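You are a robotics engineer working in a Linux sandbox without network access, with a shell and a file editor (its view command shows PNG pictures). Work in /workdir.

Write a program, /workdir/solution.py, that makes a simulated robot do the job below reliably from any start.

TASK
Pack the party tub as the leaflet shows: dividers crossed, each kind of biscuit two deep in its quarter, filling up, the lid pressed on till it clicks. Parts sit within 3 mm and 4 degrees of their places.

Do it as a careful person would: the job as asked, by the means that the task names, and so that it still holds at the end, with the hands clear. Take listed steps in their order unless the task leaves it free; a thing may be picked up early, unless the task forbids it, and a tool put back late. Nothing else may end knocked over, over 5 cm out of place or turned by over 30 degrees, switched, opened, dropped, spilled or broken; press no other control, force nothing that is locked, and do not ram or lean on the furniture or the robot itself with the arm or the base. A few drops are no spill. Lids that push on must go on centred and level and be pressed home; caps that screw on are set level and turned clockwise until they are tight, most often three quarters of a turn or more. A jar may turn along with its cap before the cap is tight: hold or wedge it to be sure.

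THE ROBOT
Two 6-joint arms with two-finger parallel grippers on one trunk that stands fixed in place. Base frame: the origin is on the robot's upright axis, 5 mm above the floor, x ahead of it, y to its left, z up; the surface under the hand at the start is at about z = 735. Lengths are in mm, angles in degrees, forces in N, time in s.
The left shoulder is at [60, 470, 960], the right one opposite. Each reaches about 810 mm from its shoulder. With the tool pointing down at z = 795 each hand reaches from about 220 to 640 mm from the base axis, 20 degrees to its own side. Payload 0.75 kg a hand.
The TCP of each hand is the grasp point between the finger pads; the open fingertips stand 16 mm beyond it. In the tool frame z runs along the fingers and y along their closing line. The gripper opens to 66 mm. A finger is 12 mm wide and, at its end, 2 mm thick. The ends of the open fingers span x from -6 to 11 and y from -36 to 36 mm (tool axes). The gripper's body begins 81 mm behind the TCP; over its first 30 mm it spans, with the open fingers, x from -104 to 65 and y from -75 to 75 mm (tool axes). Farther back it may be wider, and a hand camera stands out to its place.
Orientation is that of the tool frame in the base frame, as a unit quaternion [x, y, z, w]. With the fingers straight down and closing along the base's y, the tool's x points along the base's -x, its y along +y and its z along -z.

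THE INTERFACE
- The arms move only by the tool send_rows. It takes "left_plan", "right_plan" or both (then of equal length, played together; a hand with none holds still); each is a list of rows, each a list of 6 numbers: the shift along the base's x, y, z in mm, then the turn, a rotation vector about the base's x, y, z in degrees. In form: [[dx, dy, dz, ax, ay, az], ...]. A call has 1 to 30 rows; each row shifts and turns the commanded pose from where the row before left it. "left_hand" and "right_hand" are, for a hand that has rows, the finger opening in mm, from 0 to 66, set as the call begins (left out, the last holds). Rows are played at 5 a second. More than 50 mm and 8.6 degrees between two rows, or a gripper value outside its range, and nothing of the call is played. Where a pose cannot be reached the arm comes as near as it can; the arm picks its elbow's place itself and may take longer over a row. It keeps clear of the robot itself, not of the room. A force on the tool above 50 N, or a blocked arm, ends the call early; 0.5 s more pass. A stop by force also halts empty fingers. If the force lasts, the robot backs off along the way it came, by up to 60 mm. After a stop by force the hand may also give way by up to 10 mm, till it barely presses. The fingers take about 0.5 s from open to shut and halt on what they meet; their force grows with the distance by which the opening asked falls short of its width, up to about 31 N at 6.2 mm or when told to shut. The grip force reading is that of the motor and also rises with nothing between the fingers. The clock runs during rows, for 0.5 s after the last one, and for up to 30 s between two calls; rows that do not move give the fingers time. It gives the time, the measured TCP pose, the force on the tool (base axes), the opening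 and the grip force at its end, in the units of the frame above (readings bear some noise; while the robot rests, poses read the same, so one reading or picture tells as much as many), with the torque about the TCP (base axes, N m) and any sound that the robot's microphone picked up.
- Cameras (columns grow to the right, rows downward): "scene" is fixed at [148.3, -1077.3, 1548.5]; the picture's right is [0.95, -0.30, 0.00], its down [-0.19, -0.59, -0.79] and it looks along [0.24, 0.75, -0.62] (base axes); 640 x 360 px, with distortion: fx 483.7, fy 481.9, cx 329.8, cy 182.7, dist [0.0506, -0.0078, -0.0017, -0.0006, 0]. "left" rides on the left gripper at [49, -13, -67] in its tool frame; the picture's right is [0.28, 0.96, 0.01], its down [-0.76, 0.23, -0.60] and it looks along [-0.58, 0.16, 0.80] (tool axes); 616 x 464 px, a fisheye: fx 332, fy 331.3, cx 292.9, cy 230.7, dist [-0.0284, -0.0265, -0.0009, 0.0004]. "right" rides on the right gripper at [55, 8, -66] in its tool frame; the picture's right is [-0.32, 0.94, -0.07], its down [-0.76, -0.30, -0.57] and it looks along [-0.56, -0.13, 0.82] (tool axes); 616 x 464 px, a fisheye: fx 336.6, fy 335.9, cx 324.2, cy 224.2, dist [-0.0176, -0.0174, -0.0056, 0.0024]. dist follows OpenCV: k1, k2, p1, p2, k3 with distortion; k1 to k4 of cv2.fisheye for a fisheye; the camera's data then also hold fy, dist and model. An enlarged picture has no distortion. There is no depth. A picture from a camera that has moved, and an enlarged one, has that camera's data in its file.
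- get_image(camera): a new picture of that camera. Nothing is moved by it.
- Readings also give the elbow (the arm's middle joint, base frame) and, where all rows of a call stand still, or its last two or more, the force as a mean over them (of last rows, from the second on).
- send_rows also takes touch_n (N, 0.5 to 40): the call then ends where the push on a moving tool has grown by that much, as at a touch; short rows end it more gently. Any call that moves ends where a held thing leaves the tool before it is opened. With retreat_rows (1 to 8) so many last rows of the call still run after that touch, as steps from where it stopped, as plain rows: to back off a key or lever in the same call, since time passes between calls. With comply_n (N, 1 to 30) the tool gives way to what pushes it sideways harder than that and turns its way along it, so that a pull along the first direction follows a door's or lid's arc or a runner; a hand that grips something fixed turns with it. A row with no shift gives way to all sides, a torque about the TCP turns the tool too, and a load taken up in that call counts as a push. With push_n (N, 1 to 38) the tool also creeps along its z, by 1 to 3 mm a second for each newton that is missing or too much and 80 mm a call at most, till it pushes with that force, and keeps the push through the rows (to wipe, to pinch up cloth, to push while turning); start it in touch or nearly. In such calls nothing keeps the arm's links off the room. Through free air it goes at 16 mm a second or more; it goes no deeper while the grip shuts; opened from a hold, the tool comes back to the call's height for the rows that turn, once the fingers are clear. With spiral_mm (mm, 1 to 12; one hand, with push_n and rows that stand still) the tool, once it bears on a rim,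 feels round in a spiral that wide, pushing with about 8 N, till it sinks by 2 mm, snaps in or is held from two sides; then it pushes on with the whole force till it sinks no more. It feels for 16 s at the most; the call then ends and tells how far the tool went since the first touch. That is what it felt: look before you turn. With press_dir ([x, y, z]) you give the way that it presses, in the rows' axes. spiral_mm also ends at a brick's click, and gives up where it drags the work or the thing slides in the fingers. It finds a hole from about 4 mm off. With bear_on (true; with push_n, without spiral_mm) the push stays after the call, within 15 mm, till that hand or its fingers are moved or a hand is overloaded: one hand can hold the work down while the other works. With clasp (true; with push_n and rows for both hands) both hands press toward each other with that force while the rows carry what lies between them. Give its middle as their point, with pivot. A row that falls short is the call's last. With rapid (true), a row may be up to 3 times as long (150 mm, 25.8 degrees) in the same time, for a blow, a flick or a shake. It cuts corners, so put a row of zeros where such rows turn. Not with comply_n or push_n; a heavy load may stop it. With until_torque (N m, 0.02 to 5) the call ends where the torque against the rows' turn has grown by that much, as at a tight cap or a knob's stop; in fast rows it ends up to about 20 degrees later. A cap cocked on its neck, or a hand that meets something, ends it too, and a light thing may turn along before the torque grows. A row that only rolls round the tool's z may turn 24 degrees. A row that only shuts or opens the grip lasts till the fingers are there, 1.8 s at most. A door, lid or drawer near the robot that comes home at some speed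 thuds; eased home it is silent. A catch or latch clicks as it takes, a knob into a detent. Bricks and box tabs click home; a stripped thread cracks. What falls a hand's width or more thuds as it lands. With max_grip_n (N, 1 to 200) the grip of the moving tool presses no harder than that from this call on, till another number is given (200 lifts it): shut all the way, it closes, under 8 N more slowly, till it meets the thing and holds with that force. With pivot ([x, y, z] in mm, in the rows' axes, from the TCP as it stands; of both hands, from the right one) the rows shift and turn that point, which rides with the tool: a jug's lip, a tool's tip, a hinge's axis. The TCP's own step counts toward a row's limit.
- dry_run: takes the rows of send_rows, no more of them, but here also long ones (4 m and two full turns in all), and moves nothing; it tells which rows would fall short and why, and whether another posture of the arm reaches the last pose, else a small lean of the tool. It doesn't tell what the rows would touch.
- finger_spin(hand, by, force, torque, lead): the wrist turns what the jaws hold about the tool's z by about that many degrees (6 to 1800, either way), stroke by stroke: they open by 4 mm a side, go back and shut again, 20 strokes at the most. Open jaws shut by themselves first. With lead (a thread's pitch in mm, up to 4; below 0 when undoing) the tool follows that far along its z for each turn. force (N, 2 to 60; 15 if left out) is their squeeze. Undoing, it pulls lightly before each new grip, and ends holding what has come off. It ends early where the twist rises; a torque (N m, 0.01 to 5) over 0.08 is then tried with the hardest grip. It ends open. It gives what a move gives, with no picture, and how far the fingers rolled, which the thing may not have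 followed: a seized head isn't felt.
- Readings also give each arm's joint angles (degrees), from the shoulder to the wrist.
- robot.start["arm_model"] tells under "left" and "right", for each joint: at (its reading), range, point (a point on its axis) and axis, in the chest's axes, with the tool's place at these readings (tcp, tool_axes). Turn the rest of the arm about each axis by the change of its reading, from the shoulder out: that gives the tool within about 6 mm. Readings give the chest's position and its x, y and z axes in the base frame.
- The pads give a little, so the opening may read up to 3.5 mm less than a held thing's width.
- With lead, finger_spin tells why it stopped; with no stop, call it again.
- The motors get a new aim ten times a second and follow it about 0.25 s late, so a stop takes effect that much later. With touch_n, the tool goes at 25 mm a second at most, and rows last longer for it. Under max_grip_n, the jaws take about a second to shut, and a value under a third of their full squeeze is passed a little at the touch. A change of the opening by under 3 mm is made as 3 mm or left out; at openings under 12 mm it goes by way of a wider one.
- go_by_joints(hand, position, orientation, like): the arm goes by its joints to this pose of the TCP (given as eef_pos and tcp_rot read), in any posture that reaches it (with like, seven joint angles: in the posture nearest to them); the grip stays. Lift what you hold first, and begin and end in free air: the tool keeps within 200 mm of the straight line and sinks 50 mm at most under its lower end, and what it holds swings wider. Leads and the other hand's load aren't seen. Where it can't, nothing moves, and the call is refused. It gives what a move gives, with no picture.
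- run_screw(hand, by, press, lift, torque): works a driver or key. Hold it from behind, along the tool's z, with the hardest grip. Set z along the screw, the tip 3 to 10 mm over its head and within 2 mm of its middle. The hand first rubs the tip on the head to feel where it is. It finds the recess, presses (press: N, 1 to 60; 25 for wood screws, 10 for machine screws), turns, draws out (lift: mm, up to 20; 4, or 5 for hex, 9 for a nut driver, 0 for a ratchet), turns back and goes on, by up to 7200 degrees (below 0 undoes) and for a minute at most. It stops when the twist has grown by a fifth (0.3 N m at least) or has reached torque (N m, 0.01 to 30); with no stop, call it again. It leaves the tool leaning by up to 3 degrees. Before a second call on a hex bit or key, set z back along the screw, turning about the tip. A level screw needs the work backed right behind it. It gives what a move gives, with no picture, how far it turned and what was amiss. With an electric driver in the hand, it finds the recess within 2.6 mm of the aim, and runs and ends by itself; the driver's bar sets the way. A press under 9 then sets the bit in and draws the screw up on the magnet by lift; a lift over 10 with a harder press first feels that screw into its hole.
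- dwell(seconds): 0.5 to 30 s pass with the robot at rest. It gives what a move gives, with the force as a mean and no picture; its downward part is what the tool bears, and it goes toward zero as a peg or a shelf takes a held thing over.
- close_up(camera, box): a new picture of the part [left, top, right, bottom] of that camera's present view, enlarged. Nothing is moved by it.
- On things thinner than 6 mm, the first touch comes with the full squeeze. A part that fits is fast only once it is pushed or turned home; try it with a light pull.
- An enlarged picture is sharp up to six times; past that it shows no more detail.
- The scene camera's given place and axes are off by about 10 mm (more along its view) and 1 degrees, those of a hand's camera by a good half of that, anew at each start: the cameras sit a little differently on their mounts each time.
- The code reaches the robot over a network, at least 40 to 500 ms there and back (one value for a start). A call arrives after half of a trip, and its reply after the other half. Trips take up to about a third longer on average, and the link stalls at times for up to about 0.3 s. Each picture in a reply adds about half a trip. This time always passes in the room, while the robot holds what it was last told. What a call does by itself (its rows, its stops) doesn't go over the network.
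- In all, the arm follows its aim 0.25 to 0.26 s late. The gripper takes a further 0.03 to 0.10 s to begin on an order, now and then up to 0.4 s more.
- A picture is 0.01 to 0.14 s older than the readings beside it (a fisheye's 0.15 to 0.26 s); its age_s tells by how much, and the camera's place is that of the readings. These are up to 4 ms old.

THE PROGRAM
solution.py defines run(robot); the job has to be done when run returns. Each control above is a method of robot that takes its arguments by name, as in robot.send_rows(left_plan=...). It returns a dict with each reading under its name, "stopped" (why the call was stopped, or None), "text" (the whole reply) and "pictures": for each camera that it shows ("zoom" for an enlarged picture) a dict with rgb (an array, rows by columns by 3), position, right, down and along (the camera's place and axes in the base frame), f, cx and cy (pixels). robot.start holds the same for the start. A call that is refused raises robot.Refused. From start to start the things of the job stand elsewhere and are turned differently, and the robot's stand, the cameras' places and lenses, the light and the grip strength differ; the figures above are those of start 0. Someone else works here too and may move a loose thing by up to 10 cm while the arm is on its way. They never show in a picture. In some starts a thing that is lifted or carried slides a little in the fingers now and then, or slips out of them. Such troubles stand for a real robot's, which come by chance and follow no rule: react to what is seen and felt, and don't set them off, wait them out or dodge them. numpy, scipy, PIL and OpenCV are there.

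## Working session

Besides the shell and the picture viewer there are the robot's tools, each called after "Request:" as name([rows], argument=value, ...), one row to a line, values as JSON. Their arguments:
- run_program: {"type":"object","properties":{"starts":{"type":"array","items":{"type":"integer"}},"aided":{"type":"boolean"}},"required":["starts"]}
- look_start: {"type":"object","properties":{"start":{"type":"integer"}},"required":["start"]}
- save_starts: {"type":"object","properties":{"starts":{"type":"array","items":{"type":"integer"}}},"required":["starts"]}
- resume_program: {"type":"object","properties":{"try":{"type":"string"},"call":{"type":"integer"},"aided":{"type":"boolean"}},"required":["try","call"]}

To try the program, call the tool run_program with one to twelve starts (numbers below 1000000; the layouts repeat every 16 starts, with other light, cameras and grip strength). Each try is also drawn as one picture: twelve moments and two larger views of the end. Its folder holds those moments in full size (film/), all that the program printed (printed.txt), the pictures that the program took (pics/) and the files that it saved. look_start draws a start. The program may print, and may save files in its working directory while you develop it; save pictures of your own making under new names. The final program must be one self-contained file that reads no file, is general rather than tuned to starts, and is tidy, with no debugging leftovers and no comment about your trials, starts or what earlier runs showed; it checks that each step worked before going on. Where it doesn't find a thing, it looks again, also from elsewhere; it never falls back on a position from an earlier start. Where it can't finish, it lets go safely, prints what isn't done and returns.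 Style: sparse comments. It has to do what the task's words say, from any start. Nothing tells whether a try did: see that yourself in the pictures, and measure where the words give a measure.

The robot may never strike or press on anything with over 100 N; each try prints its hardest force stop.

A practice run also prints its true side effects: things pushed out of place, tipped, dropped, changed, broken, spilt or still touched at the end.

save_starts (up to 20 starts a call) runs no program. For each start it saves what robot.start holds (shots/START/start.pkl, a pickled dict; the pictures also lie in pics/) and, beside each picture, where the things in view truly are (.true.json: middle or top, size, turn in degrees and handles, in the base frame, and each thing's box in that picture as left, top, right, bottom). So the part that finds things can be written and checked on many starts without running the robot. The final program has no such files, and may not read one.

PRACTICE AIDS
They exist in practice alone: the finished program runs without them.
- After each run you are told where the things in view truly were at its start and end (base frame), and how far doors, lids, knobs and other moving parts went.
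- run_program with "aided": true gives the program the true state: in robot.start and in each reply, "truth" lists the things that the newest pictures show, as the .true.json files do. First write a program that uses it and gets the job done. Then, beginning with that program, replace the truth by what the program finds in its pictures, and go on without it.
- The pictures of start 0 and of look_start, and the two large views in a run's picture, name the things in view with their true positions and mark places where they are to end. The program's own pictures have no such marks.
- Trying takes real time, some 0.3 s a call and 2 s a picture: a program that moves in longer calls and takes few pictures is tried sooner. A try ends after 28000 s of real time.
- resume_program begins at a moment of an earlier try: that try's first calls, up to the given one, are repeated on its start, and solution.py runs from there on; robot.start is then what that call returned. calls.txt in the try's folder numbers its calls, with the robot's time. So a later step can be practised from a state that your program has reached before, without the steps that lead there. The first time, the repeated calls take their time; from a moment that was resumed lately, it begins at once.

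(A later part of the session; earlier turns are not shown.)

```bash
cd /workdir && ls && wc -l src/*.py && cat tools/build.sh
```

```text
__pycache__
data
dev
pics
runs
shots
solution.py
src
src_021
src_024pre
src_028
src_035post
start0
tools
view
    98 src/a_geom.py
   185 src/b_view.py
   120 src/c_shapes.py
   151 src/d_world.py
   224 src/e_search.py
   200 src/f_arm.py
   358 src/g_eyes.py
   912 src/h_job.py
  2248 total
#!/bin/bash
# build.sh [extra files...]  -> solution.py
cd /workdir; python3 - "$@" <<'P'
import sys,glob
open('solution.py','w').write('\n\n'.join(open(f).read() for f in sorted(glob.glob('src/*.py'))+sys.argv[1:]))
P
python3 -m py_compile solution.py && wc -l solution.py
```

```bash
cd /workdir && cat src/h_job.py | head -520
```

```text
# ---------------------------------------------------------------- the job

CLEAR_HEIGHT = 92.0
PAD_GIVE = 1.1
LAYER_TOLERANCES = 1.8, 2.2
# the loaded hand swings outward as it comes down
LID_DRIFT = np.array([0.7, 0.2, 0.0])
GROUND = np.stack(np.mgrid[180:620:2.0, -480:320:2.0, 0:1], -1)[:, :, 0]


def cheapest(options, surcharge, what):
    """The best plan of these (cost, *plan); the slow surcharge is worked out only where it may matter."""
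    least, best = np.inf, None
    for cost, *plan in sorted(options, key=lambda option: option[0]):
        if cost >= least:
            break
        cost += surcharge(*plan)
        if cost < least:
            least, best = cost, plan
    if best is None:
        raise Failed(f"{what} is out of reach")
    return best


def depth_in(points, spot):
    """How far a spot lies inside the outline round these points, seen from above."""
    return cv2.pointPolygonTest(cv2.convexHull(np.float32(points)[:, :2].copy()), (spot[0], spot[1]), True)


class Job:
    def __init__(self, robot):
        self.world = World(robot.start)
        self.arms = {side: Arm(robot, self.world, side) for side in SHOULDERS}
        self.left, self.right = self.arms["left"], self.arms["right"]
        self.eyes = Eyes(robot, self.world, self.arms)
        self.order = None
        self.spots = []
        self.decoys = []
        self.fitted = []
        self.stacks = [[] for _ in QUARTERS]
        self.unchecked = set()
        self.last_seen = None
        self.last_used = self.right
        self.flip = 0
        self.way_up = []
        self.fumbles = 0
        self.packing_steps = iter(range(140))

    # ------------------------------------------------------------ getting about

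    def place(self, name, offset=(0, 0, 0)):
        return apply(self.world.pose(name), np.array(offset) * self.world.scale)

    def on_table(self, x, y, height=0.0):
        return np.array([x, y, self.world.pose("table")[2, 3] + height])

    def other(self, arm):
        return self.left if arm is self.right else self.right

    def holder(self):
        return next((arm for arm in self.arms.values() if arm.held), None)

    def nearest_arm(self, point):
        return min(self.arms.values(), key=lambda arm: norm(point - SHOULDERS[arm.side]))

    def raised(self, T):
        lowest = min(apply(T, FINGERTIP)[2], apply(T, HAND_CORNERS)[:, 2].min())
        return shifted(T, UP * max(self.on_table(0, 0, CLEAR_HEIGHT)[2] - lowest, 0))

    def rise(self, arm):
        T = self.raised(arm.pose)
        if T[2, 3] > arm.pose[2, 3] + 8:
            arm.go(shifted(arm.pose, 4 * UP), shifted(arm.pose, 8 * UP), T, step=12)

    def park(self, arm):
        T = frame(pointing(0), SHOULDERS[arm.side] + [260, 0, 20])
        if norm(difference(T, arm.pose)[:3]) > 40:
            self.rise(arm)
            arm.go(shifted(arm.pose, UP * max(T[2, 3] - 60 - arm.pose[2, 3], 0) / 2), T)

    def travel(self, arm, T, **options):
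        """Goes to a pose over the top of everything, with the other arm out of the way."""
        self.last_used = arm
        if norm(T[:2, 3] - arm.pose[:2, 3]) < 15 and norm(difference(T, arm.pose)[3:]) < 8:
            return arm.go(T, step=12, **options)
        if np.sign(SHOULDERS[arm.side][1]) * (T[1, 3] - self.other(arm).pose[1, 3]) < 380:
            self.park(self.other(arm))
        self.rise(arm)
        arm.go(self.raised(T), T, **options)

    def viewpoint(self, arm, R, target, distance, aside=0.0, ahead=0.27):
        """The tool's pose that has a target in the part of the camera's view that the fingers leave free."""
        eye = self.world.pose(arm.side + " camera", arm.side)[:3, 3]
        ray = unit(np.array([-ahead, (-0.45 * np.sign(eye[1]) if arm.held else aside) - eye[1] / 170, 1.0]))
        return frame(R, target - R @ (eye + distance * ray)), R @ ray

    def aim(self, arm, target, distance, heading=None, pitch=0):
        """Looks down at a point."""
        wanted, fuss = (arm.bearing(target), 0.04) if heading is None else (heading, 0.5)
        options = [(lean + fuss * abs(turn), self.viewpoint(arm, pointing(wanted + turn, lean), target, distance)[0])
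                   for lean, turn in itertools.product(range(pitch, 50, 5), range(-120, 121, 30))]
        self.travel(arm, *cheapest(options, arm.barrier, "a viewpoint"), opening=None if arm.held else 66)

    def peek(self, arm, target, direction):
        """Looks at a point along about this direction."""
        options = []
        for turn, lean, aside in itertools.product(range(-120, 121, 20), range(-30, 31, 10), (-0.35, 0, 0.35)):
            T, ray = self.viewpoint(arm, pointing(arm.bearing(target) + turn, lean), target, 185, aside)
            options.append((angle_between(ray, direction) + abs(turn) / 20 + abs(lean) / 5 + 10 * abs(aside), T))
        self.travel(arm, *cheapest(options, arm.barrier, "a viewpoint"), opening=66)

    def locate(self, arm, name):
        """Finds the tub or the lid again, from ever farther off."""
        for distance, x, y in ((230, 0, 0), (320, 0, 0), (320, 0, -110), (320, 0, 110), (320, 100, 0), (320, -70, 0)):
            self.aim(arm, self.place(name) + [x, y, 20], distance)
            if self.eyes.find(self.eyes.look(arm.side), name):
                return
        raise Failed(f"the {name} is no longer to be seen")

    # ------------------------------------------------------------ looking the table over

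    def tour(self):
        """Pictures of the whole table, the likeliest parts first."""
        for x in (380, 500, 270):
            for arm, ys in ((self.right, (-90, -250, -410, -570)), (self.left, (300, 150, 0))):
                for y in ys:
                    self.aim(arm, self.on_table(x, y), 330, 0, -10)
                    yield self.eyes.look(arm.side), y == 0

    def take_stock(self, view):
        """Notes the biscuits, and what else has their colours and might later be taken for a lost one."""
        self.eyes.notice_biscuits(view, (0.5, 0.4))
        below = self.world.pose(view.camera)[:3, 3]
        self.decoys += [(kind, point) for kind in KINDS for point in self.eyes.blobs(view, kind, [], below, 330)]

    def survey(self):
        eyes, tubs = self.eyes, []
        for side, arm in self.arms.items():
            if not eyes.track_fingers(eyes.lenses[side], side):
                self.aim(arm, self.on_table(380, SHOULDERS[side][1] / 4), 300, 0)
                if not eyes.track_fingers(eyes.take(side), side):
                    raise Failed(f"the {side} camera does not show the fingers")
        for view, round_done in self.tour():
            below = self.world.pose(view.camera)[:3, 3]
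            if "lid" not in eyes.things:
                any(score > 0.6 and eyes.adopt(view, "lid", LID, T, 0.75, 40)
                    for score, T in eyes.candidates(view, LID, below, 350, 2))
            elif norm((self.place("lid") - below)[:2]) < 300:
                eyes.find(view, "lid")
            self.take_stock(view)
            tubs += eyes.candidates(view, TUB, below, 350, 6)
            if round_done and "lid" in eyes.things and eyes.loose and self.pick_out_tub(tubs):
                return
        raise Failed("the tub, its lid and the biscuits were not all found")

    def pick_out_tub(self, candidates):
        tried = []
        for _, T in sorted(candidates, key=lambda candidate: -candidate[0]):
            centre = T[:3, 3]
            if (len(tried) == 4 or norm(centre - self.place("lid")) < 130
                    or any(norm(centre - other) < 60 for other in tried)
                    or any(norm(centre - self.place(name)) < 85 for name in self.eyes.loose)):
                continue
            tried.append(centre)
            arm = self.nearest_arm(centre)
            self.aim(arm, centre + 20 * UP, 230)
            view = self.eyes.look(arm.side)
            for _, near in self.eyes.candidates(view, TUB, centre, 110, 3):
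                if self.eyes.adopt(view, "tub", TUB, frame(rot_z(wrap(yaw_of(near), 90)), near[:3, 3]), 0.7, 32):
                    return True
        return False

    def find_clear_spots(self):
        """Notes where a biscuit could be set down. Only near and behind the things is there sure to be table."""
        eyes, maps = self.eyes, []
        self.last_seen = np.mean([self.place(name) for name in eyes.loose], 0)
        for target in (self.last_seen, self.on_table(310, -10), self.place("tub", (30, 30, 0))):
            arm = self.nearest_arm(target)
            self.aim(arm, target, 330, 0, -10)
            view = eyes.look(arm.side)
            self.take_stock(view)
            maps.append(np.nan_to_num(eyes.clutter(view, GROUND + self.on_table(0, 0, 5)), nan=1.0))
        tray = [self.place(name) for name in eyes.loose]
        self.decoys = [(kind, point) for kind, point in self.decoys if depth_in(tray, point) < -40 and not eyes.in_tub(point, 10)]
        bare = np.all([norm((GROUND - spot)[..., :2]) > 29 for spot in tray], 0)
        disc = norm(np.mgrid[-15:16, -15:16].T) < 15
        clutter = np.min([ndimage.convolve(seen * bare, disc / disc.sum())[::4, ::4] for seen in maps], 0)
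        table = np.concatenate([spot + ring(25, 0, 8) for spot in tray]
                               + [self.place(name, around([[75, 75, 0]], 4)) for name in ("tub", "lid")])
        table = np.r_[table, table + [80, 0, 0]]
        self.spots = [(500 * mess + 10 * (-45 < depth_in(tray, spot) < -8) + max(-depth_in(table, spot), 0) / 2,
                       spot + TRAY_FLOOR * UP * (depth_in(tray, spot) > -30))
                      for spot, mess in zip(GROUND[::4, ::4].reshape(-1, 3), clutter.ravel())
                      if mess < 0.15 and depth_in(table, spot) > -25 and not eyes.within("lid", spot, 30)]

    def read_leaflet(self):
        for across, pitch, distance in ((-40, 40, 400), (100, 40, 400), (-160, 35, 360), (220, 35, 360)):
            target = self.place("tub", (370, across, 110))
            arm = self.nearest_arm(self.place("tub", (0, across, 0)))
            self.aim(arm, target, distance, yaw_of(self.world.pose("tub")), pitch)
            self.order = self.eyes.read_leaflet(arm.side)
            if self.order:
                return
        raise Failed("the leaflet could not be read")

    # ------------------------------------------------------------ taking and letting go

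    def note_hold(self, arm, name, widths, play, middle=(0, 0, 0), face=None):
        """Checks a grip. The fingers have centred the thing and turned the face with this normal square to themselves."""
        if arm.opening > widths[1] or not arm.feels(widths[0]):
            arm.grip(max(arm.opening, widths[1]) + 4)
            self.fumble(name, f"the fingers missed the {name}")
        arm.held, arm.span, grip, self.fumbles = name, arm.opening, arm.side + " grip", 0
        self.world.link(grip, arm.side, frame(p=FINGERTIP - 6 * UP), np.zeros(6))
        T, middle = self.world.pose(name, grip), np.array(middle) * self.world.scale
        R = T[:3, :3]
        if face is not None:
            R = rot(np.degrees(np.cross(R @ face, [0, np.sign(R[1] @ face), 0]))) @ R
        self.world.link(name, grip, frame(R, apply(T, middle) * [1, 0, 1] - R @ middle), play)

    def lift(self, arm, way):
        """Lifts a wide part, first drawing it this way out from under the robot's platform if need be."""
        points = self.place(arm.held, np.concatenate(self.eyes.things[arm.held].bodies))
        nearest = points[abs(points[:, 1]) < PLATFORM_HALF + 12, 0].min(initial=np.inf)
        out = way / max(abs(way[0]), 0.5) * np.sign(way[0]) * max(PLATFORM_FRONT + 14 - nearest, 0)
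        height = 80 if points[:, 0].min() > PLATFORM_FRONT + 55 else PLATFORM_TOP + 30 - points[:, 2].min()
        self.way_up = [shifted(arm.pose, shift) for shift in (3 * UP, out + 7 * UP, out + 25 * UP, out + height * UP)]
        arm.go(*self.way_up[:3], step=5)
        arm.go(self.way_up[3], step=12)

    def let_go(self, arm, opening):
        arm.held = None
        arm.grip(opening)
        self.rise(arm)

    def note_loss(self, name):
        """Forgets how a thing lies that has fallen or been disturbed."""
        if kind_of(name) in KINDS:
            self.last_seen = self.on_table(*self.place(name)[:2], 15)
            self.eyes.loose.discard(name)
            self.stacks = [[other for other in stack if other != name] for stack in self.stacks]
        else:
            self.eyes.stand(name, FALLEN_LID if name == "lid" else divider(SLOTS[name], "pale"), self.world.pose(name))

    def fumble(self, name, problem):
        self.fumbles += 1
        self.note_loss(name)
        raise Failed(problem)

    def put_down(self, arm):
        """Frees a hand: a biscuit goes to a clear spot, another part back to where it was taken from."""
        name = arm.held
        if kind_of(name) in KINDS:
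            self.set_down(arm)
        else:
            self.travel(arm, self.way_up[-1], within=2)
            arm.glide(*self.way_up[-2::-1], step=6)
            self.note_loss(name)
            self.let_go(arm, arm.opening + 16)

    def contents(self):
        return self.fitted + [stack[-1] for stack in self.stacks if stack]

    def watch_from_side(self, holder):
        """Has the other hand look at the face of a divider over the tub, from well clear of the holder."""
        arm, seat, options = self.other(holder), self.divider_seat(holder.held, 0, 60), []
        for turn, lean, distance in itertools.product(range(-90, 91, 10), range(10, 26, 5), range(400, 641, 40)):
            T, ray = self.viewpoint(arm, pointing(arm.bearing(seat[:3, 3]) + turn, lean), seat[:3, 3], distance, ahead=0.8)
            options.append((distance / 10 + abs(turn) / 10 + 15 / (abs(ray @ seat[:3, 1]) + 0.01)
                            + norm(T[:3, 3] - arm.pose[:3, 3]) / 40, T))
        arm.go(*cheapest(options, arm.barrier, "a viewpoint"), opening=66)
        self.eyes.track_from_side(arm.side, holder)

    def watch(self, arm):
        """Measures the held thing and the tub under it in one picture. Tells whether the tub is still there."""
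        if arm.held in SLOTS and self.world.pose(arm.held, "tub")[2, 3] > 25:
            self.watch_from_side(arm)
        view = self.eyes.look(arm.side)
        if not self.eyes.track_held(view, arm) and arm.held not in SLOTS:
            raise Failed(f"the {arm.held} has shifted in the fingers")
        self.world.fade("tub", 1.0, spread(0.8, 0, 0, 0.4))
        return self.eyes.track_tub(view, self.contents(), arm.held != "lid")

    def hover(self, arm, target, **options):
        """Holds a thing at a pose over the tub until a picture of both confirms it."""
        for _ in range(4):
            if angle_between(target()[:3, 2], arm.pose[:3, 2]) > 12 and not arm.reaches(target()):
                break
            self.travel(arm, target(), within=1.6, **options)
            if not self.watch(arm):
                self.locate(self.other(arm) if arm.held == "lid" else arm, "tub")
            elif arm.miss(target(), **options) < 3.5:
                return
        raise Failed(f"the {arm.held} could not be lined up with the tub")

    def look_into_tub(self, arm, towards):
        """Measures the tub and its contents from above. Returns the parts that are about where they should be."""
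        self.world.fade("tub", 1.0, spread(1.5, 0, 0, 0.7))
        for _ in range(2):
            self.aim(arm, self.place("tub", (*towards, 20)), 185, pitch=-10)
            view = self.eyes.look(arm.side)
            if arm.held:
                self.eyes.track_held(view, arm)
            if self.eyes.find(view, "tub") or self.eyes.track_tub(view, self.fitted):
                return [name for name in self.contents() if self.eyes.track(view, name)]
            self.locate(arm, "tub")
        raise Failed("the tub cannot be made out")

    def room(self, T, opening, skip=None):
        """The least gap between the hand at this pose and the table, the tub, its dividers or a biscuit."""
        world, k = self.world, self.world.scale
        points, corners = apply(T, finger_points(opening)), apply(T, HAND_CORNERS)
        local = apply(inverse(world.pose("tub")), points) / k
        far, near, z = abs(local[:, :2]).max(1), abs(local[:, :2]).min(1), local[:, 2]
        wall = TUB_FOOT_HALF - 1.25 + (TUB_HALF - TUB_FOOT_HALF) * z / TUB_HEIGHT
        gaps = [z.min(), np.maximum(abs(far - wall) - 1.25, 3 * (z - TUB_HEIGHT)).min(),
                np.max([near - 1.5, far - DIVIDER_HALF, 3 * (z - TUB_FLOOR - DIVIDER_HEIGHT)], 0).min()]
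        if min(gaps[1:]) < -0.6:
            return -np.inf
        gaps += [self.eyes.biscuit_gap(name, points) for name in self.eyes.loose.union(*self.stacks) if name != skip]
        for name, top in (("tub", TUB_HEIGHT), ("lid", BOARD_TOP + KNOB_TOP)):
            over = abs(apply(inverse(world.pose(name)), corners)[:, :2]).max(1) < TUB_HALF * k + 25
            gaps.append((corners[:, 2] - self.on_table(0, 0)[2] - np.where(over, top, 14) * k).min())
        return min(gaps)

    def squeeze(self, T, opening, skip):
        """The cost of a tight place for the hand."""
        return 10 * max(2.0 - self.room(T, opening, skip), 0)

    # ------------------------------------------------------------ dividers

    def find_divider(self, name):
        eyes, arm = self.eyes, self.right
        guesses = [self.place(name)] if name in eyes.things else []
        away = unit((self.place("lid") - self.place("tub")) * [1, 1, 0])
        guesses += [self.place("lid") + 150 * rot_z(turn) @ away for turn in (0, 50, -50, 110, -110)]
        for guess in guesses:
            guess = np.maximum(guess, [230, -np.inf, 0])
            self.aim(arm, guess, 280, 0)
            lines = eyes.divider_lines(eyes.look(arm.side), guess, 150)
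            for T in lines:
                centre = T[:3, 3]
                heading = wrap(yaw_of(T), 180)
                across = rot_z(heading)[:, 1]
                across = across * np.sign(across @ (centre - self.place("lid")))
                for side in (1, -1):
                    self.aim(arm, centre + 75 * side * across + 17 * UP, 210, heading)
                    view = eyes.look(arm.side, centre + ring(115, 17, 12))
                    if eyes.identify_divider(view, centre, name):
                        return
        raise Failed(f"the {name} was not found")

    def divider_seat(self, name, flip, height=0.0):
        turn = 90 * (SLOTS[name] > 0) + flip
        return self.world.pose("tub") @ frame(rot_z(turn), (TUB_FLOOR * self.world.scale + height) * UP)

    def effort(self, arm, *poses):
        """A cost for how far the wrist has to twist for these poses, endless if one is out of reach."""
        return arm.barrier(*poses) + sum(abs(self.world.joints_for(arm.side, T)[5]) for T in poses) / 35

    def take_divider(self, name):
        world, arm = self.world, self.right
        self.find_divider(name)
        # beyond the slot, so that the camera keeps it in view
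        tips = [22, 0, DIVIDER_HEIGHT * world.scale - 13]
        options = [(abs(pitch), tips_at(pointing(turn, pitch), rot_z(turn) @ tips), flip)
                   for turn, pitch, flip in itertools.product((0, 180), range(-20, 31, 5), (0, 180))]
        hold, self.flip = cheapest(
            options, lambda T, flip: self.effort(arm, world.pose(name) @ T, self.divider_seat(name, flip) @ T), f"the {name}")

        def grasp(height):
            return shifted(world.pose(name) @ hold, height * UP)

        self.travel(arm, grasp(30), within=2, opening=20)
        if not self.eyes.track(self.eyes.look(arm.side), name, 0.45, 8):
            raise Failed(f"the {name} has moved")
        arm.go(grasp(20), within=1.5)
        arm.go(grasp(0), within=1.2, step=5)
        self.eyes.track(self.eyes.look(arm.side), name, 0.45, 6)
        if arm.miss(grasp(0)) > 1.2:
            arm.go(grasp(0), within=1.2)
        arm.grip(0, FULL_GRIP)
        self.note_hold(arm, name, (0.8, 6), [1.2, 0.12, 1.5, 0.25, 0.4, 0.3], face=[0, 1, 0])
        self.eyes.track_held(self.eyes.look(arm.side), arm)
        self.eyes.things[name] = divider(SLOTS[name], "any")
        self.lift(arm, world.pose(name)[:3, 0])
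        return arm

    def fit_divider(self, name):
        world = self.world
        arm = self.holder() or self.take_divider(name)

        def seat(height, turn=0):
            return self.divider_seat(name, self.flip + turn, height * world.scale) @ inverse(world.pose(name, arm.side))

        self.hover(arm, lambda: seat(60), lever=76)
        # turned aside, its ends pass the rim with room to spare
        sight = unit(self.left.tips - arm.tips)
        aside = min((-15, 15), key=lambda turn: arm.barrier(seat(40, turn)) - abs(seat(40, turn)[:3, 1] @ sight))
        arm.go(seat(52, aside), within=2, lever=76, step=6)
        arm.go(seat(40, aside), within=1.7, lever=50, upright=1, step=3)
        self.watch(arm)
        arm.go(seat(40, aside), seat(40), within=1.6, lever=76, upright=0.7, step=2)
        self.watch(arm)
        arm.go(seat(38), within=1.0, lever=76, upright=0.3, step=3)
        for height in (24, 10, 0.5):
            arm.go(seat(height), step=3)
            if arm.pose[2, 3] - seat(height)[2, 3] > 4.5:
                raise Failed(f"the {name} stuck on its way down")
        world.fade("tub", 1.0, spread(2, 0, 0, 1))
        ends = [[end * DIVIDER_HALF, 0, 0] for end in (-1, 1)]
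        if self.watch(arm) and abs(apply(inverse(self.divider_seat(name, 0)), self.place(name, ends))[:, 1]).max() > 3.5:
            raise Failed(f"the {name} has missed its ribs")
        world.link(name, "tub", inverse(world.pose("tub")) @ self.divider_seat(name, self.flip),
                   spread(0.7, 0.4, 0.7, 0.4))
        self.eyes.things[name] = divider(SLOTS[name], "warm")
        self.fitted.append(name)
        self.let_go(arm, 12)

    def cross_dividers(self):
        for name in SLOTS:
            if name not in self.fitted:
                self.fit_divider(name)
            if not any(name in self.look_into_tub(self.right, towards) for towards in ((-25, -25), (30, 30), (-30, 30))):
                raise Failed(f"the {name} is not to be seen in its place")

    # ------------------------------------------------------------ biscuits

    def biscuit_seat(self, quarter):
        """Where the next biscuit of a quarter goes."""
        return self.place("tub", [*QUARTERS[quarter], TUB_FLOOR + len(self.stacks[quarter]) * BISCUIT_HEIGHT])

    def stack(self, name, quarter):
        """Enters a biscuit as seated, subject to a check."""
        seat = apply(inverse(self.world.pose("tub")), self.biscuit_seat(quarter))
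        self.world.link(name, "tub", frame(p=seat), spread(0, 0.5, 1, 1))
        self.eyes.things[name] = biscuit(kind_of(name))
        self.eyes.loose.discard(name)
        self.stacks[quarter].append(name)
        self.unchecked.add(quarter)

    def quarter_plan(self, arm, quarter, normal=None):
        """(pitch, turn) to hold a biscuit level in its quarter, the fingers square to the dividers, or None."""
        seat, yaw = self.biscuit_seat(quarter), yaw_of(self.world.pose("tub"))
        plans = []
        for turn, pitch in itertools.product((-180, -90, 0, 90), range(-6, 25, 3)):
            R = pointing(yaw + turn, pitch)
            tilt = 0 if normal is None else angle_between(R[2], normal)
            if tilt < 12 and all(arm.reaches(tips_at(R, seat + height * UP)) for height in (8, 66)):
                plans.append((abs(pitch) + tilt ** 2 / 10 + abs(wrap(yaw + turn - arm.bearing(seat))) / 45, pitch, turn))
        return min(plans)[1:] if plans else None

    def packers(self, quarter):
        """The arms that can fill a quarter, the better one first, with the pitch that each needs."""
        plans = [(arm, self.quarter_plan(arm, quarter)) for arm in (self.right, self.left)]
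        pitches = sorted(((arm, plan[0]) for arm, plan in plans if plan), key=lambda pair: pair[1])
        if not pitches:
            raise Failed("the tub is out of reach")
        return pitches

    def least_pitch(self, arm, point):
        bearing = arm.bearing(point)
        turns = (0, 90, -90, 120, -120) if point[0] < 280 else (0,)
        return next((pitch for pitch in range(0, 37, 3) for turn in turns
                     if arm.reaches(tips_at(pointing(bearing + turn, pitch), point))), np.inf)

    def lies_plainly(self, name):
        """Whether a single picture from above is sure to show a biscuit."""
        return tilt_of(self.world.pose(name)) < 15 and not self.eyes.in_tub(self.place(name)) and self.fumbles < 3

    def view_biscuit(self, arm, name):
        """A picture that confirms a biscuit's place, or None if it does not lie plainly."""
        if not self.lies_plainly(name):
            return None
        self.aim(arm, self.place(name, BISCUIT_MIDDLE), 180)
        eyes, view = self.eyes, self.eyes.look(arm.side)
        if name not in eyes.notice_biscuits(view) and not (name in eyes.loose and eyes.track(view, name)):
            self.fumble(name, f"the {name} has moved")
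        return view

    def biscuit_hold(self, takers, name, view=None):
        """How best to take a biscuit as it lies, by its rim or its faces: the arm, the tool's turn, the tips' offset
        from the biscuit's middle, and the opening. Each taker is an arm and the pitch at which to hold it level."""
        radius = BISCUIT_RADIUS * self.world.scale
        middle, normal = self.place(name, BISCUIT_MIDDLE), self.world.pose(name)[:3, 2]
        grips = [(0, 0, 11)] + [(back, 1.5, 5) for back in ((0, 4, -4) if view else (0, 4, -4, 8, -8, 11, -11))]
        headings, options = yaw_of(self.world.pose("tub")) + np.arange(0, 360, 15), []
        crowds = self.eyes.crowding(view, middle, headings) if view else 0 * headings
        for (rank, (arm, pitch)), (heading, crowd), lean, roll in itertools.product(
                enumerate(takers), zip(headings, crowds), range(-42, 43, 3), [0] if view else (0, 4, -4, 9, -9, 18, -18, 30, -30)):
            R = pointing(heading, lean, roll)
            _, across, along = normal @ R
            cost = (35 * rank + 40 * crowd + abs(wrap(heading - arm.bearing(middle))) / 45 + (lean ** 2 + roll ** 2) / 60
                    + angle_between(normal @ R, pointing(0, pitch)[2]) * (3 if normal[2] < -0.5 else 1))
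            if abs(across) < 0.2:
                depth = 4 * (1 - along ** 2) * (abs(normal[2]) < 0.9)
                options += [(cost + 40 * abs(across) + abs(back) + 2 * high + 11 - wider,
                             arm, R, back * R[:, 0] + (depth - high - 0.8) * R[:, 2], 2 * radius + wider)
                            for back, high, wider in grips]
            elif abs(across) > 0.94:
                edge = (5 - radius) * unit(R[:, 2] - along * normal)
                options.append((cost + 300 * (1 - abs(across)), arm, R, edge + 5 * R[:, 2], 22))

        def surcharge(arm, R, offset, opening):
            T = tips_at(R, middle + offset)
            return (arm.barrier(T, T @ frame(p=-24 * UP))
                    or max(self.squeeze(T, opening, name), self.squeeze(T, min(opening - 7, 2 * radius), name)))

        return cheapest(options, surcharge, f"the {name}")

    def take_biscuit(self, name, arm, R, offset, opening):
        eyes, k = self.eyes, self.world.scale
        plain, by_rim = self.lies_plainly(name), opening > 30

        def grasp(distance):
            return tips_at(R, self.place(name, BISCUIT_MIDDLE) + offset - distance * R[:, 2])

        self.travel(arm, grasp(24 if plain else 45), within=2, opening=opening if by_rim else 50, max_grip_n=FULL_GRIP)
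        view = eyes.look(arm.side)
        if eyes.in_tub(self.place(name)):
```

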